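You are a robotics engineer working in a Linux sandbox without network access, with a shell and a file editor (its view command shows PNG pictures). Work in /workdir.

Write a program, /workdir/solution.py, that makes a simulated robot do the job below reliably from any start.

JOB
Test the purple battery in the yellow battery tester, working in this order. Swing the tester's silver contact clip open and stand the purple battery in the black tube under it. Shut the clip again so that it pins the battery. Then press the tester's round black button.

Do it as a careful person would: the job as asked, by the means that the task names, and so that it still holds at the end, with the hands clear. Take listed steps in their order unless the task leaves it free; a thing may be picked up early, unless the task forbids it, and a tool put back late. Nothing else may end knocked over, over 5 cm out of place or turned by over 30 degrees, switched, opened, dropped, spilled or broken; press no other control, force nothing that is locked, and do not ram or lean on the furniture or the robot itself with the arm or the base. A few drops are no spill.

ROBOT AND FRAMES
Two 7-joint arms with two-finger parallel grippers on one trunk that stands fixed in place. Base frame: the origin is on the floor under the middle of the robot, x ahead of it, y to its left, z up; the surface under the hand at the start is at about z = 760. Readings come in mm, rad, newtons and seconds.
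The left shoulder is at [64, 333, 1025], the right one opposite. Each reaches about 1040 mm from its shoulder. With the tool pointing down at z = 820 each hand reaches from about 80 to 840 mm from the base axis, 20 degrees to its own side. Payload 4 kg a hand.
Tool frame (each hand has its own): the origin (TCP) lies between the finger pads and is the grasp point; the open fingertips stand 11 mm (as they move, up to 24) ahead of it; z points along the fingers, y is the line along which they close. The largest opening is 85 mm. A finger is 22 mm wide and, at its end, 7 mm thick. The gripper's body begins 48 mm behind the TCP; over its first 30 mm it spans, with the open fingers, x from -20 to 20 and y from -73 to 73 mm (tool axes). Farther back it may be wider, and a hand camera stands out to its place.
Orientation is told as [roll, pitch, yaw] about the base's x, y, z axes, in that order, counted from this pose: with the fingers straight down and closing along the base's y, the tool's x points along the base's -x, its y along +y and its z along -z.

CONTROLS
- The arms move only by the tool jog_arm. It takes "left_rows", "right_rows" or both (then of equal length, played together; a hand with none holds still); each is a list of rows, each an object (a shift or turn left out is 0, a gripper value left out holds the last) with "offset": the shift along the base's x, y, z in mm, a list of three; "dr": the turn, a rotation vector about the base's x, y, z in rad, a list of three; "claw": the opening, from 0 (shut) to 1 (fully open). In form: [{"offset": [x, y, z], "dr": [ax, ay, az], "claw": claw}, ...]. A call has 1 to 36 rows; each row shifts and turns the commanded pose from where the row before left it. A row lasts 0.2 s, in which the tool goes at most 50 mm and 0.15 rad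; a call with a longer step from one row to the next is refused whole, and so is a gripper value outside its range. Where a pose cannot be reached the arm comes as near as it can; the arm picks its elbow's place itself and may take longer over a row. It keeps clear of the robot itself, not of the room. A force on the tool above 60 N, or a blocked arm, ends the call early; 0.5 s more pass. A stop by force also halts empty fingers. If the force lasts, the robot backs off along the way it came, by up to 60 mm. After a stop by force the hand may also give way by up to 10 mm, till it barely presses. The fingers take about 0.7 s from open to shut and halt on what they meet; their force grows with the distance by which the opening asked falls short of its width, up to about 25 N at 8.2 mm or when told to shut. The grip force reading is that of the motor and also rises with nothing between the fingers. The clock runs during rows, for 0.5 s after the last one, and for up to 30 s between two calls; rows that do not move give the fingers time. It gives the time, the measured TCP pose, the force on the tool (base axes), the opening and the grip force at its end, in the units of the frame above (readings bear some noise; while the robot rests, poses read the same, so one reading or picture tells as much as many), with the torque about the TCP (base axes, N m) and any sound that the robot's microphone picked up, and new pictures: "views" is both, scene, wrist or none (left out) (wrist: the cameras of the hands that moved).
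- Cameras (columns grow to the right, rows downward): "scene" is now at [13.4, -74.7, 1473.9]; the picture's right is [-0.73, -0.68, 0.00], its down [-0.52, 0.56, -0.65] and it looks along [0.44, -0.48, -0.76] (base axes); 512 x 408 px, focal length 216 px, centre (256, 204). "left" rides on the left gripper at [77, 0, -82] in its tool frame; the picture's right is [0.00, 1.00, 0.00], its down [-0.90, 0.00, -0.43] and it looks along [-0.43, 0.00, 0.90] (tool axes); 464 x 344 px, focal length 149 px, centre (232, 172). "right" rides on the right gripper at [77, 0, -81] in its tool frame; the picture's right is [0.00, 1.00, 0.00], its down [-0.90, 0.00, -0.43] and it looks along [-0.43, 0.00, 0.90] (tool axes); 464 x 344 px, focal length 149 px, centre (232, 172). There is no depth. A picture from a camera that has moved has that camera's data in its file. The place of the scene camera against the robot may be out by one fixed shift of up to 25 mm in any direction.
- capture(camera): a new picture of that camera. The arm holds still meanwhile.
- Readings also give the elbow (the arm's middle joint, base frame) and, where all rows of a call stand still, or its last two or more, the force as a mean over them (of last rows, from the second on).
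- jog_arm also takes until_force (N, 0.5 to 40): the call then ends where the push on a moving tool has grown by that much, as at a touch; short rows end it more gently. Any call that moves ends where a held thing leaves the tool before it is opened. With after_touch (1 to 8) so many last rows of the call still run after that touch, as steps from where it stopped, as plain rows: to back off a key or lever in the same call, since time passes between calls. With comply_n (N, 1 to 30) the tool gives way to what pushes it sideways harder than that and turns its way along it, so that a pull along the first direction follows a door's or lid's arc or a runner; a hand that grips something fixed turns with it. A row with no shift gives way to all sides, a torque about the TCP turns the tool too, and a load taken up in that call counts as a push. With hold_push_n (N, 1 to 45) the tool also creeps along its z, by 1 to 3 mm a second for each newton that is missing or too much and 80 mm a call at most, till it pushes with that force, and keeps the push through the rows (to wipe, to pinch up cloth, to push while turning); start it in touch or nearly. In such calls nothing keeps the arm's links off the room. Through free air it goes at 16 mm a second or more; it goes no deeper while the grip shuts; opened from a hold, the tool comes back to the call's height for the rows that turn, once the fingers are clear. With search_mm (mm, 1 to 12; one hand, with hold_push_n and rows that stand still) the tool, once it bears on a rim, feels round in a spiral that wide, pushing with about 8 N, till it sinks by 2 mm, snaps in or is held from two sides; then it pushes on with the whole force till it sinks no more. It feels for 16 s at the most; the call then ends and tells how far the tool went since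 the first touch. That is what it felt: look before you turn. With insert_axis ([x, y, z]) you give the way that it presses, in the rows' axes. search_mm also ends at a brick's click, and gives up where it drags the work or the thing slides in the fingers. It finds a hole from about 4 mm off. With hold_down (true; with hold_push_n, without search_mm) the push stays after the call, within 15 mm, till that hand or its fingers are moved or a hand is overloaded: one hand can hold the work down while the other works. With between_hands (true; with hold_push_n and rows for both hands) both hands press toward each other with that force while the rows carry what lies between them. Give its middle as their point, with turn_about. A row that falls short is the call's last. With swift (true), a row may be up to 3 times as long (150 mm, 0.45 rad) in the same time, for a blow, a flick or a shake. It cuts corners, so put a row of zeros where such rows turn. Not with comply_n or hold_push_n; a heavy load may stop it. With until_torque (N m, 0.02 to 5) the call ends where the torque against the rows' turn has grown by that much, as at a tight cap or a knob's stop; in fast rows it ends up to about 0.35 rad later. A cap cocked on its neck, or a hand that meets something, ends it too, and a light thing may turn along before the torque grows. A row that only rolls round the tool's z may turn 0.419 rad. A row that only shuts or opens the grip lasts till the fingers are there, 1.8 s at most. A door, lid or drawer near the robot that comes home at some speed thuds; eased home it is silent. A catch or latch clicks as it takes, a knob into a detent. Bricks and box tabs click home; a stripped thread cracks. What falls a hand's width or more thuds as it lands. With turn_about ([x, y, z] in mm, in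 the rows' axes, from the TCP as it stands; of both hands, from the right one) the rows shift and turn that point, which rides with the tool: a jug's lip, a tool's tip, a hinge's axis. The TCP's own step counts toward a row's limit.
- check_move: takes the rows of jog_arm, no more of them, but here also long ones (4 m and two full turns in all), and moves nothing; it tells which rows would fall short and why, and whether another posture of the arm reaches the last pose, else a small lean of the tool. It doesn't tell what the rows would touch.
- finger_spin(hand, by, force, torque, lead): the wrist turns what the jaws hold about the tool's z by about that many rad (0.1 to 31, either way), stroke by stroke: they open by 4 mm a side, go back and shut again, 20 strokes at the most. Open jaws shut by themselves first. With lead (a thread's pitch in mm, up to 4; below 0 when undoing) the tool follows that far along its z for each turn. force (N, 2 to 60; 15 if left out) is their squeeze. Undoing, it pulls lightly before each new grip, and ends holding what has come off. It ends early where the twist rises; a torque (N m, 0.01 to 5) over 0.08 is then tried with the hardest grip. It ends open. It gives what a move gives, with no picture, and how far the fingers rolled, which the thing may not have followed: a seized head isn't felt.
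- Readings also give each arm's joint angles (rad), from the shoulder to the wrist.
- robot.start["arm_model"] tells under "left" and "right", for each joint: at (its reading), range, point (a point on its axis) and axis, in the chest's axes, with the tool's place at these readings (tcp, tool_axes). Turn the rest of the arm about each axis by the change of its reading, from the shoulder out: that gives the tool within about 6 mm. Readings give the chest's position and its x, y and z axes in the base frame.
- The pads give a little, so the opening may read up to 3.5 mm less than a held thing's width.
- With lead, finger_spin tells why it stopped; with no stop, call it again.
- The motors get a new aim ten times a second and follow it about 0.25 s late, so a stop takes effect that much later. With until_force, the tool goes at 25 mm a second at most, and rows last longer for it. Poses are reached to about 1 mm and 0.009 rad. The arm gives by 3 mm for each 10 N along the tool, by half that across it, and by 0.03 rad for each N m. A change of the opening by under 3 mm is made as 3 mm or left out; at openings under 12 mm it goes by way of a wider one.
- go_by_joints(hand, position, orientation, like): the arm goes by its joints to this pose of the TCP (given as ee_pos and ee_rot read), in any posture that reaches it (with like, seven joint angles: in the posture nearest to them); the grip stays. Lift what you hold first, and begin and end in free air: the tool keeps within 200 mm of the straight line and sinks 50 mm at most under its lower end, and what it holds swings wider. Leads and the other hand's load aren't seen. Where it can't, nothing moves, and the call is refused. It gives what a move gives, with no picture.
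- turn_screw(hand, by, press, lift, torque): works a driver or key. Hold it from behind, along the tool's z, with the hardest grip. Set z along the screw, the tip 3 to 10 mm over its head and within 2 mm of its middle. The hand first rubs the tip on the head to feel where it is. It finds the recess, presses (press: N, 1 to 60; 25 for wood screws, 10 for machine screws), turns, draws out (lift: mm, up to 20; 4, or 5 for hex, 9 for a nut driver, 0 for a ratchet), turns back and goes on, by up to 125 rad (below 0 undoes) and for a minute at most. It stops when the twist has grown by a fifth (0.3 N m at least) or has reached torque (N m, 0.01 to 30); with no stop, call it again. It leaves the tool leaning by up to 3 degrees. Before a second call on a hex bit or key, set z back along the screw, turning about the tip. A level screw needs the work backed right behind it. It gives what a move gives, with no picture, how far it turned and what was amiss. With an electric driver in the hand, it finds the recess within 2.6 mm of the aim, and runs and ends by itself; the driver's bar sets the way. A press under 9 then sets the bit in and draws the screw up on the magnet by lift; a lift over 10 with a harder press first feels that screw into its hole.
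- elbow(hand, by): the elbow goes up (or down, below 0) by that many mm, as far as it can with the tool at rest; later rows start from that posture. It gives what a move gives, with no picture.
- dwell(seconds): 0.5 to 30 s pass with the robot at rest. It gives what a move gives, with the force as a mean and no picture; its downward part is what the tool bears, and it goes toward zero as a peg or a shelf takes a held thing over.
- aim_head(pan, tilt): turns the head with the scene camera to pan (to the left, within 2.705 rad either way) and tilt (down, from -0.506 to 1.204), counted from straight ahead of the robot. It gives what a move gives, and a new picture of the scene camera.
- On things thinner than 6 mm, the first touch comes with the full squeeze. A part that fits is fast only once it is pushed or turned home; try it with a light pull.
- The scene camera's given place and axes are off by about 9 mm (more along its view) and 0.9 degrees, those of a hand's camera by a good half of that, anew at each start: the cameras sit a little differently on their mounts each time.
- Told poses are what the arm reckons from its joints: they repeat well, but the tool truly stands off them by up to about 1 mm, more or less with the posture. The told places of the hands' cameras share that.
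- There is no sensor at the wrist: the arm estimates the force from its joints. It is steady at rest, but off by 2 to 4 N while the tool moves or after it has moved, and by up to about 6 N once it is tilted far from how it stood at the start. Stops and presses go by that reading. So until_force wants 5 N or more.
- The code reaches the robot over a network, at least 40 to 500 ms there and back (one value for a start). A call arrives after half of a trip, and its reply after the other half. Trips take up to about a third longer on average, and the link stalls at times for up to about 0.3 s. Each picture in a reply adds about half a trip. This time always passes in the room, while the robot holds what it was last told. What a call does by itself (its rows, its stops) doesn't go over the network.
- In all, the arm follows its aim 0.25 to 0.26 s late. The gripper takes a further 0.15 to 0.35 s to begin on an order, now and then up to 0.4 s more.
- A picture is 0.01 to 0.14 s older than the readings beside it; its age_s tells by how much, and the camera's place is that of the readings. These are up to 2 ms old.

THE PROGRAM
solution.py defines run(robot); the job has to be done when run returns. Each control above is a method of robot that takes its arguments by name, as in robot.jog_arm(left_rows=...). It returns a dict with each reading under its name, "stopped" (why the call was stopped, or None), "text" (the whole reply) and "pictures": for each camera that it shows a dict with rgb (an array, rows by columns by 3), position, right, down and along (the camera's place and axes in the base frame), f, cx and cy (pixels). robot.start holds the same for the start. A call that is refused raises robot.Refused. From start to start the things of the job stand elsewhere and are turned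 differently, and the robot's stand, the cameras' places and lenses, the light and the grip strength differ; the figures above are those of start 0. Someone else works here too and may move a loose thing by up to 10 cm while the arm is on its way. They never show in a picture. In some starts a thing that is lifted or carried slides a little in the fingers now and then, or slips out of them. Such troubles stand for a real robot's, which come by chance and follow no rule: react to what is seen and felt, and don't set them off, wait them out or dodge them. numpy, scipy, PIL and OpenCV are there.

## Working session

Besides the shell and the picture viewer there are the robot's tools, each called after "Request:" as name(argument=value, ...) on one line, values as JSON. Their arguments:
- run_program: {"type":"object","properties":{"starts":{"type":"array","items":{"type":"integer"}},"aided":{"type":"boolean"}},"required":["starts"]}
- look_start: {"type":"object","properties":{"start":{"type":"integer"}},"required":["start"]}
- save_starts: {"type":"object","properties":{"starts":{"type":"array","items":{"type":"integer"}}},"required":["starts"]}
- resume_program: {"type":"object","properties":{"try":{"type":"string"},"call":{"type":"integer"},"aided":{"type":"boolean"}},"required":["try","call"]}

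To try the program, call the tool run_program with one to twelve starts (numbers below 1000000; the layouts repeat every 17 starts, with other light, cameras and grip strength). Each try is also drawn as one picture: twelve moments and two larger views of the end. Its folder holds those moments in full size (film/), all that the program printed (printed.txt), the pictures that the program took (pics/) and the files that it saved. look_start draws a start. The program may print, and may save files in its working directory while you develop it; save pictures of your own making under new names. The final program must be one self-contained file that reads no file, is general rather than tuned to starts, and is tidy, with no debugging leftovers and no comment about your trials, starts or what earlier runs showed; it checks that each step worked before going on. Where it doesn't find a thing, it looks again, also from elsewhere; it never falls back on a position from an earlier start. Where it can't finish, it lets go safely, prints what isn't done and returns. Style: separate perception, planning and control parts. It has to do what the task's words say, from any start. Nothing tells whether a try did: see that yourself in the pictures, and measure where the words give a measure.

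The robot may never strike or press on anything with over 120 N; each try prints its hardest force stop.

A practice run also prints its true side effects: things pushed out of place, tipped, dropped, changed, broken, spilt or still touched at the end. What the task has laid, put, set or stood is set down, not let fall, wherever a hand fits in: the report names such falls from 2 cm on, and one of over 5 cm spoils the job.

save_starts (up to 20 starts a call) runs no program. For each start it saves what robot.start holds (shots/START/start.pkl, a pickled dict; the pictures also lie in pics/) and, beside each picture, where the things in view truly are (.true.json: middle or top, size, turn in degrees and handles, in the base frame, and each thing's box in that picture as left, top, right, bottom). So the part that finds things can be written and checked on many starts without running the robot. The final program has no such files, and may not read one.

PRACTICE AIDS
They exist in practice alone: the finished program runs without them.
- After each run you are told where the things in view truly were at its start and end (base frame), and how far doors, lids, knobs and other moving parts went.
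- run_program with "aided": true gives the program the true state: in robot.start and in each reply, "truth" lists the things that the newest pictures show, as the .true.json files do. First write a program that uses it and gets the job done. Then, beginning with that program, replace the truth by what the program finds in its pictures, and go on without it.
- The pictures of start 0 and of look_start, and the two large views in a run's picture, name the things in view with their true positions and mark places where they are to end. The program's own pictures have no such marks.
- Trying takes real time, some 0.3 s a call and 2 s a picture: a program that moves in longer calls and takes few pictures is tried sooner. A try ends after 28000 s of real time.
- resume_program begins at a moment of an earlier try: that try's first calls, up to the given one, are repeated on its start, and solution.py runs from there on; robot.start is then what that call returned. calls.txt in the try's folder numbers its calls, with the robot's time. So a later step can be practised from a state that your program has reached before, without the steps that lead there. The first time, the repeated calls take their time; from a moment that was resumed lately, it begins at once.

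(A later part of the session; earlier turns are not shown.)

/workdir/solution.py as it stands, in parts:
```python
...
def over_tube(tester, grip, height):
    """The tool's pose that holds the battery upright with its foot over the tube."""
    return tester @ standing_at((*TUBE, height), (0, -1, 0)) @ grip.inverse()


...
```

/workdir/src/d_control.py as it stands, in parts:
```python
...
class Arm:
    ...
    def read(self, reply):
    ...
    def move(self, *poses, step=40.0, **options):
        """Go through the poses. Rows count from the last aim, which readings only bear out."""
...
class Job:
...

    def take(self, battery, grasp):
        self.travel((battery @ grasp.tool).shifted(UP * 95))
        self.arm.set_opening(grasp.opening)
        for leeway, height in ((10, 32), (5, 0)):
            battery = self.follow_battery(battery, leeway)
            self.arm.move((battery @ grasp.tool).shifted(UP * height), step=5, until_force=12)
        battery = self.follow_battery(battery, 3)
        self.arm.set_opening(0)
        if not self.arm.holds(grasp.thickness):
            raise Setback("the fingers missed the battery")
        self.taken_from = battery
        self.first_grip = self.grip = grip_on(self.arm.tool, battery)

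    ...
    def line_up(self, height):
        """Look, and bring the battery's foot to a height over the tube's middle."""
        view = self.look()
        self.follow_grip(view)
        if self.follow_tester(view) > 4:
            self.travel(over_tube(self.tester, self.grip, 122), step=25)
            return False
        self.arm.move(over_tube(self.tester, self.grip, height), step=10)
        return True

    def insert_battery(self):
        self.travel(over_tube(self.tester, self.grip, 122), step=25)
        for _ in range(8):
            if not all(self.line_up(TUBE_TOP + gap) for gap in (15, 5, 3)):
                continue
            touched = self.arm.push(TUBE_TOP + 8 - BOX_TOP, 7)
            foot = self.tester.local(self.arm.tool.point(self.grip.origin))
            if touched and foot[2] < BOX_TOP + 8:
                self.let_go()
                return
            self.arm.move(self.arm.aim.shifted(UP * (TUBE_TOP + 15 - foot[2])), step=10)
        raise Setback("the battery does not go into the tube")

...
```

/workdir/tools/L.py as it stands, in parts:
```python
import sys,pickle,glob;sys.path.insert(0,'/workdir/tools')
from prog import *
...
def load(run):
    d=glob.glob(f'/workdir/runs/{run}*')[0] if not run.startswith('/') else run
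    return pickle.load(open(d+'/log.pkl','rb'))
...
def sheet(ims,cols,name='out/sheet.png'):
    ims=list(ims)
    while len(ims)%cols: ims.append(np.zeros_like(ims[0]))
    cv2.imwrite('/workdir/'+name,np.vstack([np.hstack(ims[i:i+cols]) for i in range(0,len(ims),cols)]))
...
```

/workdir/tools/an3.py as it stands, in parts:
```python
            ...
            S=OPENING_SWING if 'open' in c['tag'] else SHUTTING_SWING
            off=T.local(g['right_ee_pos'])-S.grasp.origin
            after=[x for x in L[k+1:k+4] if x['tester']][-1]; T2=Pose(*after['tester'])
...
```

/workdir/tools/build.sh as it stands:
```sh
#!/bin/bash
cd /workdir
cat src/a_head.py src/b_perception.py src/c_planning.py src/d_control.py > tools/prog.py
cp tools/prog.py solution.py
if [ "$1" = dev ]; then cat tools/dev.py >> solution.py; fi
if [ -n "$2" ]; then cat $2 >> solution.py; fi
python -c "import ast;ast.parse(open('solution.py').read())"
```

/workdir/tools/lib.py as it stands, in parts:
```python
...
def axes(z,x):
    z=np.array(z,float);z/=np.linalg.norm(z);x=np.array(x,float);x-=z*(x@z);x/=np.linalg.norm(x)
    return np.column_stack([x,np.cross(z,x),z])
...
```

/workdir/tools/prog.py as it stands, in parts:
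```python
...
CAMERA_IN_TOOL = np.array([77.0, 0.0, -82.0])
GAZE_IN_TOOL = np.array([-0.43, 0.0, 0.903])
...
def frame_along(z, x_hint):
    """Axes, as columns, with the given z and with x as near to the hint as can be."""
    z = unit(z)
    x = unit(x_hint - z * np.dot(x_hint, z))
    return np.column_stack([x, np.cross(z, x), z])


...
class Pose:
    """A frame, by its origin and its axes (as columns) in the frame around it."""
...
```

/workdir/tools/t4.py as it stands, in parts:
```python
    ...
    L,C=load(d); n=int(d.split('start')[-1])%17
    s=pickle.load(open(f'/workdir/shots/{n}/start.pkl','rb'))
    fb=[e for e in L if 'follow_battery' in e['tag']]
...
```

View /workdir/runs/018_start114/film.png

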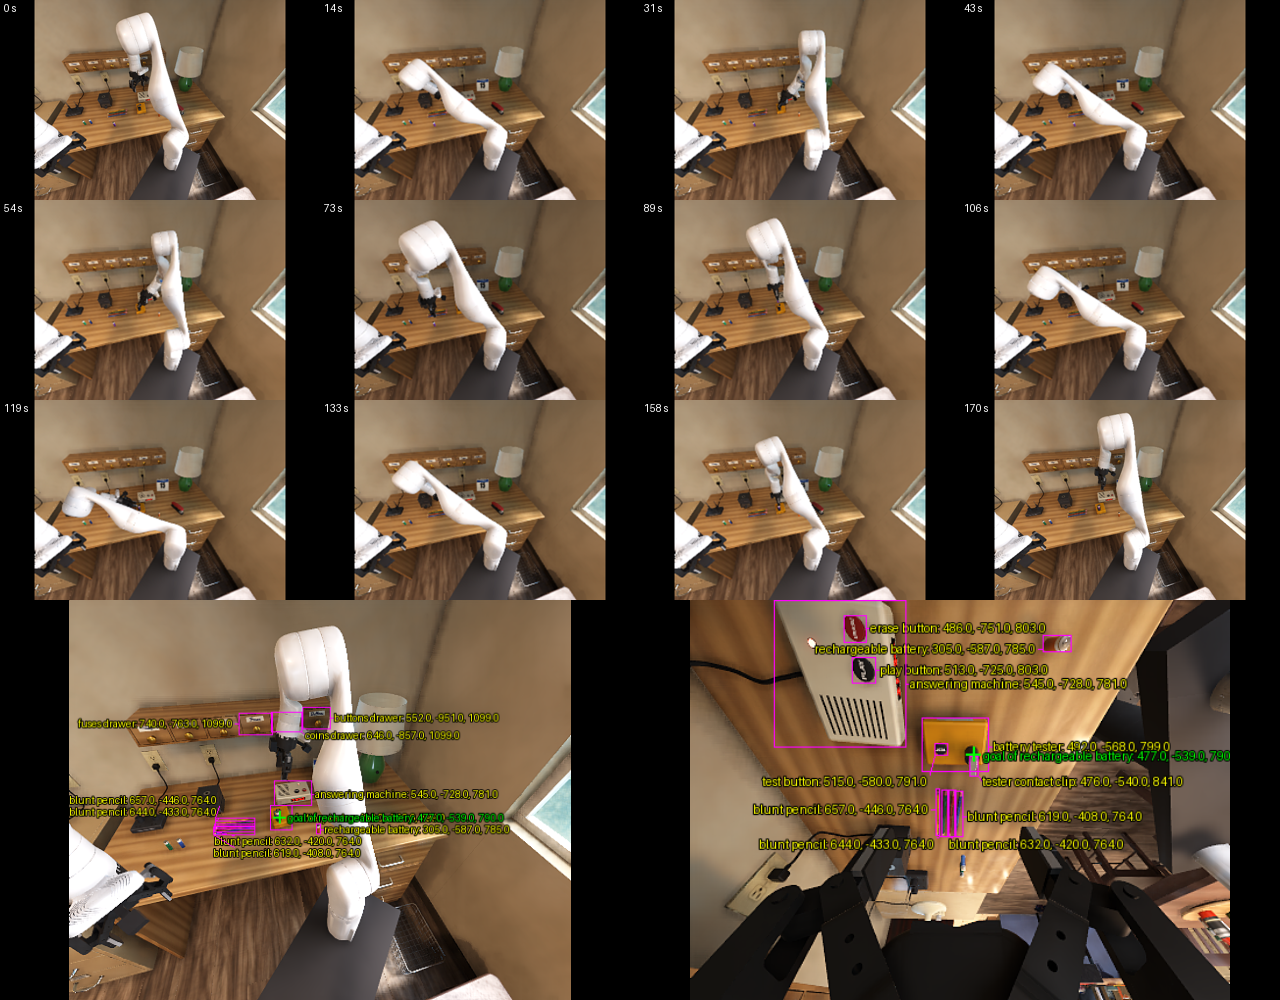

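```bash
cd /workdir && python - <<'EOF'
p='src/d_control.py'; s=open(p).read()
s=s.replace("self.arm.move(over_tube(self.tester, self.grip, height), step=10)","self.arm.move(over_tube(self.tester, self.grip, height), step=5, until_force=12)")
s=s.replace('''    def insert_battery(self):
''','''    def insert_battery(self):
        """Lower the battery to the tube's floor; if it meets the rim, lift and aim again."""
''')
s=s.replace('''    def take(self, battery, grasp):
''','''    def take(self, battery, grasp):
        """Come down on the battery in stages, looking again at each, and grip it."""
''')
s=s.replace('''        """Look, and bring the battery's foot to a height over the tube's middle."""
''','''        """Look, and bring the battery's foot over the tube; False if the tester has moved."""
''')
open(p,'w').write(s)
EOF
rm -rf src_v3; cp -r src src_v3; tools/build.sh; awk 'length>100' solution.py; grep -n "pickle\|open(\|truth" solution.py; wc -l solution.py; md5sum solution.py
```

```text
1145 solution.py
d3545942f627164205353708e4588e68  solution.py
```

Request:
run_program(starts=[2041,2042,2043,2044,2045,2046,2047,2048,2049])

```text
start 2041: the program ran to its end; ended at 136 s after 97 calls; force stops 0; side effects: none; picture: runs/019_start2041/film.png
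truly, at the start (base frame, mm): tester contact clip middle [448.0, -584.0, 840.0], turned to -0.0 degrees (shut 0.0, open 100.0); rechargeable battery middle [415.0, -394.0, 785.0], turned -111.0 degrees; tester well top [449.0, -583.0, 790.0], turned -45.0 degrees; test button middle [483.0, -627.0, 791.0], slid to -0.0 (shut 0.0, open 2.0); battery tester middle [462.0, -613.0, 799.0], turned -45.0 degrees; rechargeable battery middle [278.0, -627.0, 785.0], turned -45.0 degrees; blunt pencil middle [654.0, -443.0, 764.0], turned -135.0 degrees; blunt pencil middle [667.0, -456.0, 764.0], turned -135.0 degrees; blunt pencil middle [680.0, -469.0, 764.0], turned -135.0 degrees; blunt pencil middle [692.0, -482.0, 764.0], turned -135.0 degrees; play button middle [548.0, -760.0, 803.0], slid to -0.0 (shut 0.0, open 2.0); rechargeable battery middle [767.0, -279.0, 785.0], turned -45.0 degrees; rechargeable battery middle [799.0, -247.0, 785.0], turned -45.0 degrees; erase button middle [521.0, -787.0, 803.0], slid to -0.0 (shut 0.0, open 2.0)
truly, at the end (base frame, mm): tester contact clip middle [448.0, -585.0, 841.0], turned to 3.8 degrees (shut 0.0, open 100.0); rechargeable battery middle [449.0, -584.0, 815.0], turned -110.0 degrees; tester well top [449.0, -584.0, 790.0], turned -44.0 degrees; test button middle [484.0, -627.0, 791.0], slid to -0.0 (shut 0.0, open 2.0); battery tester middle [462.0, -613.0, 799.0], turned -44.0 degrees; play button middle [548.0, -760.0, 803.0], slid to -0.0 (shut 0.0, open 2.0); erase button middle [521.0, -787.0, 803.0], slid to -0.0 (shut 0.0, open 2.0); rechargeable battery middle [278.0, -627.0, 785.0], turned -45.0 degrees; answering machine middle [580.0, -764.0, 781.0], turned -135.0 degrees; coins drawer middle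 [681.0, -892.0, 1099.0], slid to 0.0 (shut 0.0, open 125.0); fuses drawer middle [775.0, -798.0, 1099.0], slid to 0.0 (shut 0.0, open 125.0); blunt pencil middle [654.0, -443.0, 764.0], turned -135.0 degrees; blunt pencil middle [667.0, -456.0, 764.0], turned -135.0 degrees; blunt pencil middle [680.0, -469.0, 764.0], turned -135.0 degrees; buttons drawer middle [587.0, -986.0, 1099.0], slid to 0.0 (shut 0.0, open 125.0); blunt pencil middle [692.0, -482.0, 764.0], turned -135.0 degrees
truly, parts that move: tester contact clip turns from 0 (shut) to 100 (open) degrees: -0 at the start, -0 to 100 on the way, 3.8 at the end; test button slides from 0 (shut) to 2 (open) mm: -0 at the start, -0 to 2.5 on the way, -0 at the end; play button slides from 0 (shut) to 2 (open) mm: -0 at the start, -0 to -0 on the way, -0 at the end; erase button slides from 0 (shut) to 2 (open) mm: -0 at the start, -0 to -0 on the way, -0 at the end; stapler arm turns from 0 (shut) to 9 (open) degrees: -0 at the start, -0 to -0 on the way, -0 at the end; shavings drawer slides from 0 (shut) to 50 (open) mm: 0 at the start, 0 to 0 on the way, 0 at the end; coins drawer slides from 0 (shut) to 125 (open) mm: 0 at the start, 0 to 0 on the way, 0 at the end; buttons drawer slides from 0 (shut) to 125 (open) mm: 0 at the start, 0 to 0 on the way, 0 at the end
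Next: open the clip.
Next: stand the battery in the tube.
Next: shut the clip.
Next: press the button.
Done: the battery is pinned and tested.

start 2042: the program ran to its end; ended at 129 s after 97 calls; force stops 0; side effects: none; picture: runs/019_start2042/film.png
truly, at the start (base frame, mm): tester contact clip middle [487.0, -475.0, 840.0], turned to -0.0 degrees (shut 0.0, open 100.0); rechargeable battery middle [535.0, -325.0, 785.0], turned 63.0 degrees; tester well top [488.0, -474.0, 790.0], turned -45.0 degrees; test button middle [522.0, -517.0, 791.0], slid to -0.0 (shut 0.0, open 2.0); rechargeable battery middle [317.0, -517.0, 785.0], turned -45.0 degrees; battery tester middle [501.0, -503.0, 799.0], turned -45.0 degrees; play button middle [513.0, -725.0, 803.0], slid to -0.0 (shut 0.0, open 2.0); stapler arm middle [207.0, -743.0, 801.0], turned to -0.0 degrees (shut 0.0, open 9.0); erase button middle [486.0, -751.0, 803.0], slid to -0.0 (shut 0.0, open 2.0); stapler middle [205.0, -742.0, 776.0], turned -25.0 degrees; answering machine middle [545.0, -728.0, 781.0], turned -135.0 degrees; blunt pencil middle [619.0, -408.0, 764.0], turned -135.0 degrees; blunt pencil middle [632.0, -420.0, 764.0], turned -135.0 degrees; blunt pencil middle [644.0, -433.0, 764.0], turned -135.0 degrees; blunt pencil middle [657.0, -446.0, 764.0], turned -135.0 degrees; rechargeable battery middle [732.0, -244.0, 785.0], turned -45.0 degrees
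truly, at the end (base frame, mm): tester contact clip middle [487.0, -474.0, 841.0], turned to 3.8 degrees (shut 0.0, open 100.0); rechargeable battery middle [488.0, -474.0, 815.0], turned 63.0 degrees; tester well top [488.0, -473.0, 790.0], turned -45.0 degrees; test button middle [522.0, -517.0, 791.0], slid to -0.0 (shut 0.0, open 2.0); battery tester middle [501.0, -503.0, 799.0], turned -45.0 degrees; rechargeable battery middle [317.0, -517.0, 785.0], turned -45.0 degrees; play button middle [513.0, -725.0, 803.0], slid to -0.0 (shut 0.0, open 2.0); blunt pencil middle [619.0, -408.0, 764.0], turned -135.0 degrees; blunt pencil middle [632.0, -420.0, 764.0], turned -135.0 degrees; blunt pencil middle [644.0, -433.0, 764.0], turned -135.0 degrees; answering machine middle [545.0, -728.0, 781.0], turned -135.0 degrees; blunt pencil middle [657.0, -446.0, 764.0], turned -135.0 degrees; fuses drawer middle [740.0, -763.0, 1099.0], slid to 0.0 (shut 0.0, open 125.0); coins drawer middle [646.0, -857.0, 1099.0], slid to 0.0 (shut 0.0, open 125.0); keys drawer middle [834.0, -669.0, 1099.0], slid to 0.0 (shut 0.0, open 125.0); electric pencil sharpener middle [813.0, -459.0, 810.0], turned -135.0 degrees
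truly, parts that move: tester contact clip turns from 0 (shut) to 100 (open) degrees: -0 at the start, -0 to 100 on the way, 3.8 at the end; test button slides from 0 (shut) to 2 (open) mm: -0 at the start, -0 to 2.5 on the way, -0 at the end; play button slides from 0 (shut) to 2 (open) mm: -0 at the start, -0 to -0 on the way, -0 at the end; stapler arm turns from 0 (shut) to 9 (open) degrees: -0 at the start, -0 to -0 on the way, -0 at the end; erase button slides from 0 (shut) to 2 (open) mm: -0 at the start, -0 to -0 on the way, -0 at the end; shavings drawer slides from 0 (shut) to 50 (open) mm: 0 at the start, 0 to 0 on the way, 0 at the end; fuses drawer slides from 0 (shut) to 125 (open) mm: 0 at the start, 0 to 0 on the way, 0 at the end; keys drawer slides from 0 (shut) to 125 (open) mm: 0 at the start, 0 to 0 on the way, 0 at the end
Next: open the clip.
Next: stand the battery in the tube.
Next: shut the clip.
Next: press the button.
Done: the battery is pinned and tested.

start 2043: the program ran to its end; ended at 181 s after 101 calls; force stops 0; side effects: none; picture: runs/019_start2043/film.png
truly, at the start (base frame, mm): tester contact clip middle [509.0, -523.0, 840.0], turned to -0.0 degrees (shut 0.0, open 100.0); rechargeable battery middle [449.0, -577.0, 785.0], turned 139.0 degrees; tester well top [510.0, -522.0, 790.0], turned -45.0 degrees; test button middle [544.0, -566.0, 791.0], slid to -0.0 (shut 0.0, open 2.0); rechargeable battery middle [339.0, -566.0, 785.0], turned -45.0 degrees
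truly, at the end (base frame, mm): tester contact clip middle [511.0, -520.0, 841.0], turned to 3.9 degrees (shut 0.0, open 100.0); rechargeable battery middle [511.0, -520.0, 815.0], turned 140.0 degrees; tester well top [512.0, -519.0, 790.0], turned -44.0 degrees; test button middle [546.0, -562.0, 791.0], slid to -0.0 (shut 0.0, open 2.0); battery tester middle [525.0, -548.0, 799.0], turned -44.0 degrees; rechargeable battery middle [339.0, -566.0, 785.0], turned -45.0 degrees; play button middle [548.0, -760.0, 803.0], slid to -0.0 (shut 0.0, open 2.0); erase button middle [521.0, -787.0, 803.0], slid to -0.0 (shut 0.0, open 2.0); answering machine middle [580.0, -763.0, 781.0], turned -135.0 degrees; blunt pencil middle [654.0, -443.0, 764.0], turned -135.0 degrees; blunt pencil middle [667.0, -456.0, 764.0], turned -135.0 degrees; blunt pencil middle [680.0, -469.0, 764.0], turned -135.0 degrees; blunt pencil middle [692.0, -481.0, 764.0], turned -135.0 degrees; fuses drawer middle [775.0, -798.0, 1099.0], slid to 0.0 (shut 0.0, open 125.0); coins drawer middle [681.0, -892.0, 1099.0], slid to 0.0 (shut 0.0, open 125.0); keys drawer middle [869.0, -704.0, 1099.0], slid to 0.0 (shut 0.0, open 125.0)
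truly, parts that move: tester contact clip turns from 0 (shut) to 100 (open) degrees: -0 at the start, -0 to 100 on the way, 3.9 at the end; test button slides from 0 (shut) to 2 (open) mm: -0 at the start, -0 to 2.5 on the way, -0 at the end; shavings drawer slides from 0 (shut) to 50 (open) mm: 0 at the start, 0 to 0 on the way, 0 at the end; fuses drawer slides from 0 (shut) to 125 (open) mm: 0 at the start, 0 to 0 on the way, 0 at the end; play button slides from 0 (shut) to 2 (open) mm: -0 at the start, -0 to -0 on the way, -0 at the end; erase button slides from 0 (shut) to 2 (open) mm: -0 at the start, -0 to -0 on the way, -0 at the end; stapler arm turns from 0 (shut) to 9 (open) degrees: -0 at the start, -0 to -0 on the way, -0 at the end; keys drawer slides from 0 (shut) to 125 (open) mm: 0 at the start, 0 to 0 on the way, 0 at the end
Next: open the clip.
Next: stand the battery in the tube.
Next: shut the clip.
Next: press the button.
Done: the battery is pinned and tested.

start 2044: the program ran to its end; ended at 172 s after 97 calls; force stops 0; side effects: none; picture: runs/019_start2044/film.png
truly, at the start (base frame, mm): tester contact clip middle [421.0, -490.0, 840.0], turned to -0.0 degrees (shut 0.0, open 100.0); rechargeable battery middle [509.0, -419.0, 785.0], turned 158.0 degrees; tester well top [422.0, -489.0, 790.0], turned -45.0 degrees; test button middle [456.0, -533.0, 791.0], slid to -0.0 (shut 0.0, open 2.0); rechargeable battery middle [251.0, -533.0, 785.0], turned -45.0 degrees; battery tester middle [434.0, -519.0, 799.0], turned -45.0 degrees; stapler arm middle [242.0, -778.0, 801.0], turned to -0.0 degrees (shut 0.0, open 9.0); stapler middle [241.0, -778.0, 776.0], turned -25.0 degrees; blunt pencil middle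 [654.0, -443.0, 764.0], turned -135.0 degrees; play button middle [548.0, -760.0, 803.0], slid to -0.0 (shut 0.0, open 2.0); blunt pencil middle [667.0, -456.0, 764.0], turned -135.0 degrees; erase button middle [521.0, -787.0, 803.0], slid to -0.0 (shut 0.0, open 2.0); blunt pencil middle [680.0, -469.0, 764.0], turned -135.0 degrees; blunt pencil middle [692.0, -481.0, 764.0], turned -135.0 degrees; answering machine middle [580.0, -763.0, 781.0], turned -135.0 degrees
truly, at the end (base frame, mm): tester contact clip middle [420.0, -489.0, 841.0], turned to 3.9 degrees (shut 0.0, open 100.0); rechargeable battery middle [421.0, -488.0, 815.0], turned 88.0 degrees; tester well top [421.0, -488.0, 790.0], turned -45.0 degrees; test button middle [455.0, -532.0, 791.0], slid to -0.0 (shut 0.0, open 2.0); battery tester middle [434.0, -518.0, 799.0], turned -45.0 degrees; rechargeable battery middle [251.0, -533.0, 785.0], turned -45.0 degrees; play button middle [548.0, -760.0, 803.0], slid to -0.0 (shut 0.0, open 2.0); erase button middle [521.0, -787.0, 803.0], slid to -0.0 (shut 0.0, open 2.0); blunt pencil middle [654.0, -443.0, 764.0], turned -135.0 degrees; answering machine middle [580.0, -763.0, 781.0], turned -135.0 degrees; blunt pencil middle [667.0, -456.0, 764.0], turned -135.0 degrees; blunt pencil middle [680.0, -469.0, 764.0], turned -135.0 degrees; blunt pencil middle [692.0, -481.0, 764.0], turned -135.0 degrees
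truly, parts that move: tester contact clip turns from 0 (shut) to 100 (open) degrees: -0 at the start, -0 to 100 on the way, 3.9 at the end; test button slides from 0 (shut) to 2 (open) mm: -0 at the start, -0 to 2.5 on the way, -0 at the end; stapler arm turns from 0 (shut) to 9 (open) degrees: -0 at the start, -0 to -0 on the way, -0 at the end; play button slides from 0 (shut) to 2 (open) mm: -0 at the start, -0 to -0 on the way, -0 at the end; erase button slides from 0 (shut) to 2 (open) mm: -0 at the start, -0 to -0 on the way, -0 at the end; shavings drawer slides from 0 (shut) to 50 (open) mm: 0 at the start, 0 to 0 on the way, 0 at the end; fuses drawer slides from 0 (shut) to 125 (open) mm: 0 at the start, 0 to 0 on the way, 0 at the end
Next: open the clip.
Next: stand the battery in the tube.
Next: shut the clip.
Next: press the button.
Done: the battery is pinned and tested.

start 2045: the program ran to its end; ended at 133 s after 97 calls; force stops 0; side effects: none; picture: runs/019_start2045/film.png
truly, at the start (base frame, mm): tester contact clip middle [348.0, -489.0, 840.0], turned to -0.0 degrees (shut 0.0, open 100.0); rechargeable battery middle [318.0, -436.0, 785.0], turned -64.0 degrees; tester well top [350.0, -488.0, 790.0], turned -45.0 degrees; test button middle [383.0, -532.0, 791.0], slid to -0.0 (shut 0.0, open 2.0); battery tester middle [362.0, -517.0, 799.0], turned -45.0 degrees; blunt pencil middle [584.0, -443.0, 764.0], turned -135.0 degrees; blunt pencil middle [596.0, -456.0, 764.0], turned -135.0 degrees; blunt pencil middle [609.0, -469.0, 764.0], turned -135.0 degrees; fuses drawer middle [705.0, -798.0, 1099.0], slid to 0.0 (shut 0.0, open 125.0); play button middle [478.0, -760.0, 803.0], slid to -0.0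 (shut 0.0, open 2.0); blunt pencil middle [622.0, -481.0, 764.0], turned -135.0 degrees; erase button middle [451.0, -787.0, 803.0], slid to -0.0 (shut 0.0, open 2.0); keys drawer middle [799.0, -704.0, 1099.0], slid to 0.0 (shut 0.0, open 125.0); answering machine middle [509.0, -763.0, 781.0], turned -135.0 degrees; coins drawer middle [611.0, -892.0, 1099.0], slid to 0.0 (shut 0.0, open 125.0); electric pencil sharpener middle [778.0, -495.0, 810.0], turned -135.0 degrees
truly, at the end (base frame, mm): tester contact clip middle [347.0, -489.0, 841.0], turned to 3.9 degrees (shut 0.0, open 100.0); rechargeable battery middle [347.0, -487.0, 815.0], turned -134.0 degrees; tester well top [348.0, -488.0, 790.0], turned -44.0 degrees; test button middle [383.0, -531.0, 791.0], slid to -0.0 (shut 0.0, open 2.0); battery tester middle [361.0, -517.0, 799.0], turned -44.0 degrees; rechargeable battery middle [178.0, -532.0, 785.0], turned -45.0 degrees; play button middle [478.0, -760.0, 803.0], slid to -0.0 (shut 0.0, open 2.0); erase button middle [451.0, -787.0, 803.0], slid to -0.0 (shut 0.0, open 2.0); blunt pencil middle [584.0, -443.0, 764.0], turned -135.0 degrees; answering machine middle [509.0, -763.0, 781.0], turned -135.0 degrees; blunt pencil middle [596.0, -456.0, 764.0], turned -135.0 degrees; blunt pencil middle [609.0, -469.0, 764.0], turned -135.0 degrees; blunt pencil middle [622.0, -481.0, 764.0], turned -135.0 degrees
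truly, parts that move: tester contact clip turns from 0 (shut) to 100 (open) degrees: -0 at the start, -0 to 100 on the way, 3.9 at the end; test button slides from 0 (shut) to 2 (open) mm: -0 at the start, -0 to 2.5 on the way, -0 at the end; fuses drawer slides from 0 (shut) to 125 (open) mm: 0 at the start, 0 to 0 on the way, 0 at the end; play button slides from 0 (shut) to 2 (open) mm: -0 at the start, -0 to -0 on the way, -0 at the end; erase button slides from 0 (shut) to 2 (open) mm: -0 at the start, -0 to -0 on the way, -0 at the end; keys drawer slides from 0 (shut) to 125 (open) mm: 0 at the start, 0 to 0 on the way, 0 at the end; coins drawer slides from 0 (shut) to 125 (open) mm: 0 at the start, 0 to 0 on the way, 0 at the end; stapler arm turns from 0 (shut) to 9 (open) degrees: -0 at the start, -0 to -0 on the way, -0 at the end
Next: open the clip.
Next: stand the battery in the tube.
Next: shut the clip.
Next: press the button.
Done: the battery is pinned and tested.

start 2046: the program ran to its end; ended at 520 s after 363 calls; force stops 0; side effects: none; picture: runs/019_start2046/film.png
truly, at the start (base frame, mm): tester contact clip middle [506.0, -526.0, 840.0], turned to -0.0 degrees (shut 0.0, open 100.0); rechargeable battery middle [496.0, -314.0, 785.0], turned -76.0 degrees; tester well top [507.0, -525.0, 790.0], turned -45.0 degrees; test button middle [541.0, -569.0, 791.0], slid to -0.0 (shut 0.0, open 2.0); rechargeable battery middle [336.0, -569.0, 785.0], turned -45.0 degrees; battery tester middle [520.0, -555.0, 799.0], turned -45.0 degrees; play button middle [548.0, -760.0, 803.0], slid to -0.0 (shut 0.0, open 2.0); erase button middle [521.0, -787.0, 803.0], slid to -0.0 (shut 0.0, open 2.0); blunt pencil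 middle [654.0, -443.0, 764.0], turned -135.0 degrees; blunt pencil middle [667.0, -456.0, 764.0], turned -135.0 degrees; stapler arm middle [242.0, -778.0, 801.0], turned to -0.0 degrees (shut 0.0, open 9.0); blunt pencil middle [680.0, -469.0, 764.0], turned -135.0 degrees
truly, at the end (base frame, mm): tester contact clip middle [505.0, -527.0, 841.0], turned to 3.9 degrees (shut 0.0, open 100.0); rechargeable battery middle [506.0, -526.0, 815.0], turned -76.0 degrees; tester well top [506.0, -526.0, 790.0], turned -44.0 degrees; test button middle [541.0, -569.0, 791.0], slid to -0.0 (shut 0.0, open 2.0); battery tester middle [520.0, -555.0, 799.0], turned -44.0 degrees; rechargeable battery middle [336.0, -569.0, 785.0], turned -45.0 degrees; play button middle [548.0, -760.0, 803.0], slid to -0.0 (shut 0.0, open 2.0); erase button middle [521.0, -787.0, 803.0], slid to -0.0 (shut 0.0, open 2.0); answering machine middle [580.0, -764.0, 781.0], turned -135.0 degrees; blunt pencil middle [654.0, -443.0, 764.0], turned -135.0 degrees; blunt pencil middle [667.0, -456.0, 764.0], turned -135.0 degrees; blunt pencil middle [680.0, -469.0, 764.0], turned -135.0 degrees; blunt pencil middle [692.0, -482.0, 764.0], turned -135.0 degrees; fuses drawer middle [775.0, -798.0, 1099.0], slid to 0.0 (shut 0.0, open 125.0); coins drawer middle [681.0, -892.0, 1099.0], slid to 0.0 (shut 0.0, open 125.0); stapler arm middle [242.0, -778.0, 801.0], turned to -0.0 degrees (shut 0.0, open 9.0)
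truly, parts that move: tester contact clip turns from 0 (shut) to 100 (open) degrees: -0 at the start, -0 to 100 on the way, 3.9 at the end; test button slides from 0 (shut) to 2 (open) mm: -0 at the start, -0 to 2.5 on the way, -0 at the end; play button slides from 0 (shut) to 2 (open) mm: -0 at the start, -0 to -0 on the way, -0 at the end; erase button slides from 0 (shut) to 2 (open) mm: -0 at the start, -0 to -0 on the way, -0 at the end; stapler arm turns from 0 (shut) to 9 (open) degrees: -0 at the start, -0 to -0 on the way, -0 at the end; shavings drawer slides from 0 (shut) to 50 (open) mm: 0 at the start, 0 to 0 on the way, 0 at the end; fuses drawer slides from 0 (shut) to 125 (open) mm: 0 at the start, 0 to 0 on the way, 0 at the end; keys drawer slides from 0 (shut) to 125 (open) mm: 0 at the start, 0 to 0 on the way, 0 at the end
Next: open the clip.
Next: stand the battery in the tube.
Setback: the battery cannot be made out in the hand.
Next: stand the battery in the tube.
Setback: the battery cannot be made out in the hand.
Next: stand the battery in the tube.
Setback: the battery cannot be made out in the hand.
Next: stand the battery in the tube.
Setback: the battery cannot be made out in the hand.
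Next: stand the battery in the tube.
Setback: the battery cannot be made out in the hand.
Next: stand the battery in the tube.
Setback: the battery cannot be made out in the hand.
Next: stand the battery in the tube.
Setback: the battery cannot be made out in the hand.
Next: stand the battery in the tube.
Setback: the battery cannot be made out in the hand.
Next: stand the battery in the tube.
Setback: the battery cannot be made out in the hand.
Next: stand the battery in the tube.
Next: shut the clip.
Next: press the button.
Done: the battery is pinned and tested.

start 2047: the program ran to its end; ended at 128 s after 97 calls; force stops 0; side effects: none; picture: runs/019_start2047/film.png
truly, at the start (base frame, mm): tester contact clip middle [387.0, -574.0, 840.0], turned to -0.0 degrees (shut 0.0, open 100.0); rechargeable battery middle [255.0, -501.0, 785.0], turned -171.0 degrees; tester well top [388.0, -573.0, 790.0], turned -45.0 degrees; test button middle [422.0, -617.0, 791.0], slid to -0.0 (shut 0.0, open 2.0); battery tester middle [401.0, -603.0, 799.0], turned -45.0 degrees; rechargeable battery middle [728.0, -247.0, 785.0], turned -45.0 degrees; rechargeable battery middle [697.0, -279.0, 785.0], turned -45.0 degrees; blunt pencil middle [584.0, -443.0, 764.0], turned -135.0 degrees; blunt pencil middle [596.0, -456.0, 764.0], turned -135.0 degrees; blunt pencil middle [609.0, -469.0, 764.0], turned -135.0 degrees; blunt pencil middle [622.0, -481.0, 764.0], turned -135.0 degrees; fuses drawer middle [705.0, -798.0, 1099.0], slid to 0.0 (shut 0.0, open 125.0); play button middle [478.0, -760.0, 803.0], slid to -0.0 (shut 0.0, open 2.0); rechargeable battery middle [217.0, -617.0, 785.0], turned -45.0 degrees; erase button middle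 [451.0, -787.0, 803.0], slid to -0.0 (shut 0.0, open 2.0); keys drawer middle [799.0, -704.0, 1099.0], slid to 0.0 (shut 0.0, open 125.0)
truly, at the end (base frame, mm): tester contact clip middle [388.0, -576.0, 841.0], turned to 3.8 degrees (shut 0.0, open 100.0); rechargeable battery middle [389.0, -576.0, 815.0], turned -170.0 degrees; tester well top [389.0, -575.0, 790.0], turned -43.0 degrees; test button middle [424.0, -618.0, 791.0], slid to -0.0 (shut 0.0, open 2.0); battery tester middle [402.0, -604.0, 799.0], turned -43.0 degrees; play button middle [478.0, -760.0, 803.0], slid to -0.0 (shut 0.0, open 2.0); erase button middle [451.0, -787.0, 803.0], slid to -0.0 (shut 0.0, open 2.0); rechargeable battery middle [217.0, -617.0, 785.0], turned -45.0 degrees; answering machine middle [509.0, -763.0, 781.0], turned -135.0 degrees; stapler arm middle [171.0, -778.0, 801.0], turned to -0.0 degrees (shut 0.0, open 9.0); coins drawer middle [611.0, -892.0, 1099.0], slid to 0.0 (shut 0.0, open 125.0); rechargeable battery middle [728.0, -247.0, 785.0], turned -45.0 degrees; rechargeable battery middle [697.0, -279.0, 785.0], turned -45.0 degrees; blunt pencil middle [584.0, -443.0, 764.0], turned -135.0 degrees; blunt pencil middle [596.0, -456.0, 764.0], turned -135.0 degrees; fuses drawer middle [705.0, -798.0, 1099.0], slid to 0.0 (shut 0.0, open 125.0)
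truly, parts that move: tester contact clip turns from 0 (shut) to 100 (open) degrees: -0 at the start, -0 to 100 on the way, 3.8 at the end; test button slides from 0 (shut) to 2 (open) mm: -0 at the start, -0 to 2.5 on the way, -0 at the end; fuses drawer slides from 0 (shut) to 125 (open) mm: 0 at the start, 0 to 0 on the way, 0 at the end; play button slides from 0 (shut) to 2 (open) mm: -0 at the start, -0 to -0 on the way, -0 at the end; erase button slides from 0 (shut) to 2 (open) mm: -0 at the start, -0 to -0 on the way, -0 at the end; keys drawer slides from 0 (shut) to 125 (open) mm: 0 at the start, 0 to 0 on the way, 0 at the end; stapler arm turns from 0 (shut) to 9 (open) degrees: -0 at the start, -0 to -0 on the way, -0 at the end; shavings drawer slides from 0 (shut) to 50 (open) mm: 0 at the start, 0 to 0 on the way, 0 at the end
Next: open the clip.
Next: stand the battery in the tube.
Next: shut the clip.
Next: press the button.
Done: the battery is pinned and tested.

start 2048: the program ran to its end; ended at 144 s after 97 calls; force stops 0; side effects: none; picture: runs/019_start2048/film.png
truly, at the start (base frame, mm): tester contact clip middle [453.0, -523.0, 840.0], turned to -0.0 degrees (shut 0.0, open 100.0); rechargeable battery middle [494.0, -386.0, 785.0], turned -151.0 degrees; tester well top [454.0, -522.0, 790.0], turned -45.0 degrees; test button middle [488.0, -566.0, 791.0], slid to -0.0 (shut 0.0, open 2.0); battery tester middle [467.0, -552.0, 799.0], turned -45.0 degrees; play button middle [548.0, -760.0, 803.0], slid to -0.0 (shut 0.0, open 2.0); erase button middle [521.0, -787.0, 803.0], slid to -0.0 (shut 0.0, open 2.0); rechargeable battery middle [283.0, -566.0, 785.0], turned -45.0 degrees; answering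 machine middle [580.0, -764.0, 781.0], turned -135.0 degrees; stapler arm middle [242.0, -778.0, 801.0], turned to -0.0 degrees (shut 0.0, open 9.0); coins drawer middle [681.0, -892.0, 1099.0], slid to 0.0 (shut 0.0, open 125.0); fuses drawer middle [775.0, -798.0, 1099.0], slid to 0.0 (shut 0.0, open 125.0); blunt pencil middle [654.0, -443.0, 764.0], turned -135.0 degrees; rechargeable battery middle [767.0, -279.0, 785.0], turned -45.0 degrees; blunt pencil middle [667.0, -456.0, 764.0], turned -135.0 degrees; stapler middle [240.0, -778.0, 776.0], turned -25.0 degrees
truly, at the end (base frame, mm): tester contact clip middle [452.0, -523.0, 841.0], turned to 3.8 degrees (shut 0.0, open 100.0); rechargeable battery middle [452.0, -522.0, 815.0], turned -151.0 degrees; tester well top [453.0, -522.0, 790.0], turned -43.0 degrees; test button middle [488.0, -565.0, 791.0], slid to -0.0 (shut 0.0, open 2.0); battery tester middle [467.0, -551.0, 799.0], turned -43.0 degrees; rechargeable battery middle [283.0, -566.0, 785.0], turned -45.0 degrees; play button middle [548.0, -760.0, 803.0], slid to -0.0 (shut 0.0, open 2.0); erase button middle [521.0, -787.0, 803.0], slid to -0.0 (shut 0.0, open 2.0); answering machine middle [580.0, -764.0, 781.0], turned -135.0 degrees; blunt pencil middle [654.0, -443.0, 764.0], turned -135.0 degrees; blunt pencil middle [667.0, -456.0, 764.0], turned -135.0 degrees; blunt pencil middle [680.0, -469.0, 764.0], turned -135.0 degrees; blunt pencil middle [692.0, -482.0, 764.0], turned -135.0 degrees; stapler middle [240.0, -778.0, 776.0], turned -25.0 degrees; rechargeable battery middle [767.0, -279.0, 785.0], turned -45.0 degrees; rechargeable battery middle [799.0, -247.0, 785.0], turned -45.0 degrees
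truly, parts that move: tester contact clip turns from 0 (shut) to 100 (open) degrees: -0 at the start, -0 to 100 on the way, 3.8 at the end; test button slides from 0 (shut) to 2 (open) mm: -0 at the start, -0 to 2.5 on the way, -0 at the end; play button slides from 0 (shut) to 2 (open) mm: -0 at the start, -0 to -0 on the way, -0 at the end; erase button slides from 0 (shut) to 2 (open) mm: -0 at the start, -0 to -0 on the way, -0 at the end; stapler arm turns from 0 (shut) to 9 (open) degrees: -0 at the start, -0 to -0 on the way, -0 at the end; coins drawer slides from 0 (shut) to 125 (open) mm: 0 at the start, 0 to 0 on the way, 0 at the end; fuses drawer slides from 0 (shut) to 125 (open) mm: 0 at the start, 0 to 0 on the way, 0 at the end; shavings drawer slides from 0 (shut) to 50 (open) mm: 0 at the start, 0 to 0 on the way, 0 at the end
Next: open the clip.
Next: stand the battery in the tube.
Next: shut the clip.
Next: press the button.
Done: the battery is pinned and tested.

start 2049: the program ran to its end; ended at 1253 s after 551 calls; force stops 0; side effects: none; picture: runs/019_start2049/film.png
truly, at the start (base frame, mm): rechargeable battery middle [474.0, -424.0, 785.0], turned -87.0 degrees; tester well top [515.0, -582.0, 790.0], turned -45.0 degrees; rechargeable battery middle [344.0, -626.0, 785.0], turned -45.0 degrees
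truly, at the end (base frame, mm): rechargeable battery middle [474.0, -424.0, 785.0], turned -87.0 degrees; tester well top [515.0, -582.0, 790.0], turned -45.0 degrees; rechargeable battery middle [344.0, -626.0, 785.0], turned -45.0 degrees
Setback: the tester is not in sight.
Setback: the tester is not in sight.
Setback: the tester is not in sight.
Setback: the tester is not in sight.
Setback: the tester is not in sight.
Setback: the tester is not in sight.
Setback: the tester is not in sight.
Setback: the tester is not in sight.
Setback: the tester is not in sight.
Setback: the tester is not in sight.
Setback: the tester is not in sight.
Setback: the tester is not in sight.
Setback: the tester is not in sight.
Setback: the tester is not in sight.
Setback: the tester is not in sight.
Setback: the tester is not in sight.
Setback: the tester is not in sight.
Setback: the tester is not in sight.
Setback: the tester is not in sight.
Setback: the tester is not in sight.
Setback: the tester is not in sight.
Setback: the tester is not in sight.
Setback: the tester is not in sight.
Setback: the tester is not in sight.
Not done: open the clip, stand the battery in the tube, shut the clip, press the button.
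```

```bash
cd /workdir && ls runs/019_start2049/pics | head -8; ls runs/019_start2049/pics | wc -l; ls runs/019_start2046/pics | grep png | sed -n 15,32p | tr '\n' ' '; cat runs/019_start2049/pics/$(ls runs/019_start2049/pics | grep json | sed -n 4p); python - <<'EOF'
import cv2,glob,numpy as np
f=sorted(glob.glob('/workdir/runs/019_start2049/pics/*right.png'))[:9]
ims=[cv2.resize(cv2.imread(x),None,fx=0.8,fy=0.8,interpolation=cv2.INTER_AREA) for x in f]
cv2.imwrite('/workdir/out/sheet.png',np.vstack([np.hstack(ims[i:i+3]) for i in (0,3,6)]))
EOF
```

```text
000_left.json
000_left.png
000_right.json
000_right.png
000_scene.json
000_scene.png
002_right.json
002_right.png
390
036_right.png 040_right.png 045_right.png 047_right.png 050_right.png 054_right.png 056_right.png 058_right.png 071_right.png 073_right.png 077_right.png 082_right.png 084_right.png 087_right.png 090_right.png 093_right.png 095_right.png 107_right.png {"position": [189.8, -374.4, 1153.3], "right": [-0.0007, 1.0, 0.0029], "down": [0.9024, -0.0006, 0.4311], "along": [0.4311, 0.003, -0.9024], "f": 148.9, "cx": 232.0, "cy": 172.0, "age_s": 0.027}
```

View /workdir/out/sheet.png

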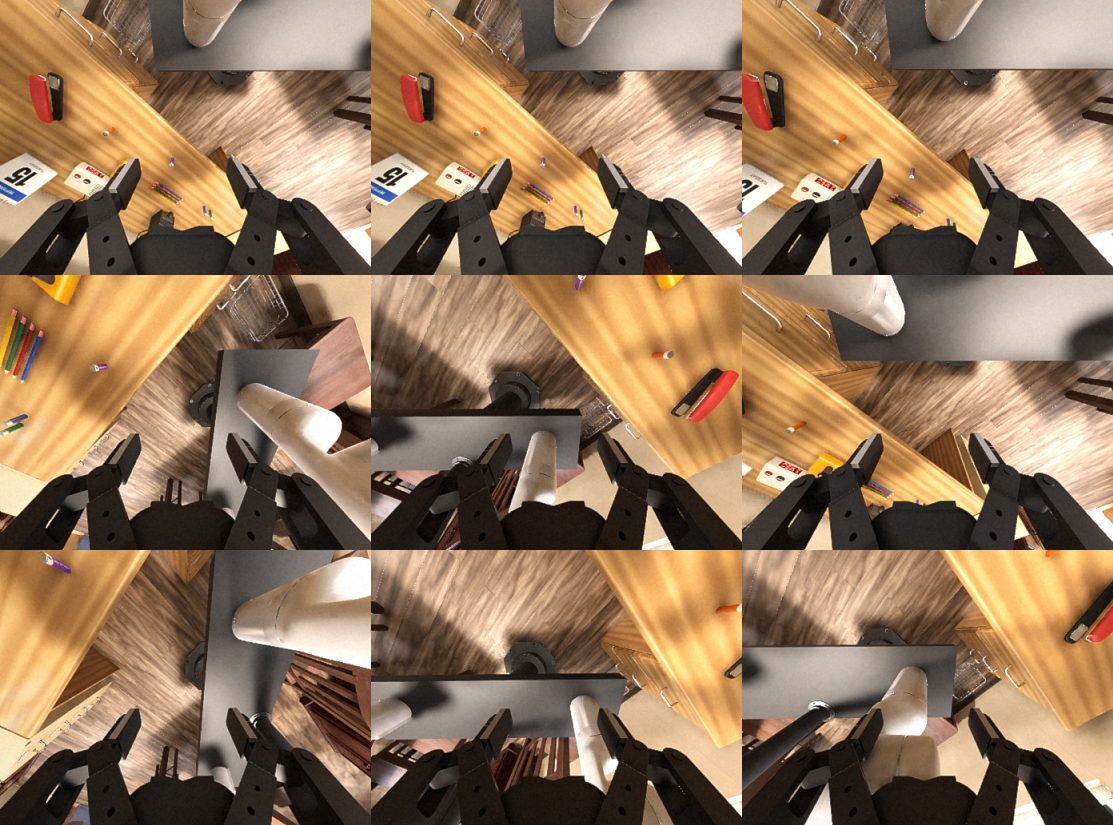

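```bash
cd /workdir && export OMP_NUM_THREADS=1 OPENBLAS_NUM_THREADS=1 && cat > tools/raw.py <<'EOF'
import sys,json;sys.path.insert(0,'/workdir/tools')
from L import *
def rawpic(f):
    d=json.load(open(f[:-4]+'.json')); d['rgb']=cv2.imread(f)[:,:,::-1]; return d
def tool_of(p):
    cam=frame_along(p['along'],np.array(p['right'])); 
    inn=frame_along(GAZE_IN_TOOL,np.array([0,1.,0])); ax=cam@inn.T
    return Pose(np.array(p['position'])-ax@CAMERA_IN_TOOL,ax)
EOF
cat > /tmp/a.py <<'EOF'
import sys;sys.path.insert(0,'/workdir/tools')
from raw import *
out=[]
for n in range(0,37):
    try: s=pickle.load(open(f'/workdir/shots/{n}/start.pkl','rb'))
    except FileNotFoundError: continue
    p=s['pictures']['scene']; a=np.array(p['along']); o=np.array(p['position']); foc=o+a*(760-o[2])/a[2]
    T=[t for f in glob.glob(f'/workdir/shots/{n}/pics/*.true.json') for t in (lambda d:d if isinstance(d,list) else d['things'])(json.load(open(f))) if t['name']=='tester well']
    if T: out.append((*foc[:2],*(np.array(T[0]['top'][:2])-foc[:2]),math.degrees(math.atan2(a[1],a[0])),*s['right_ee_pos']))
out=np.array(out); print(len(out)); print(out.min(0)); print(out.max(0))
for r in ('019_start2049','019_start2043'):
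    p=rawpic(f'/workdir/runs/{r}/pics/000_scene.png'); a=np.array(p['along']); o=np.array(p['position']); print(o+a*(760-o[2])/a[2])
ims=[]
for f in sorted(glob.glob('/workdir/runs/019_start2046/pics/*right.png')):
    p=rawpic(f); t=tool_of(p)
    if np.linalg.norm(t.origin[:2]-(507,-525))<8 and t.axes[2,2]<-0.99 and len(ims)<8:
        im=cv2.resize(p['rgb'][150:250,182:282,::-1],None,fx=3,fy=3,interpolation=cv2.INTER_CUBIC); cv2.putText(im,f[-13:-10]+' z%d'%t.origin[2],(4,16),0,0.5,(0,255,0),2); ims.append(im)
sheet(ims,4)
EOF
python /tmp/a.py
```

```text
37
[   55.4  -1039.41  -273.43  -251.37   -76.     265.7   -622.2   1004.8 ]
[ 780.43 -247.33  355.32  516.41  -29.91  488.4  -376.   1111.2 ]
[ 489.04 -885.02  760.  ]
[ 643.85 -911.95  760.  ]
```

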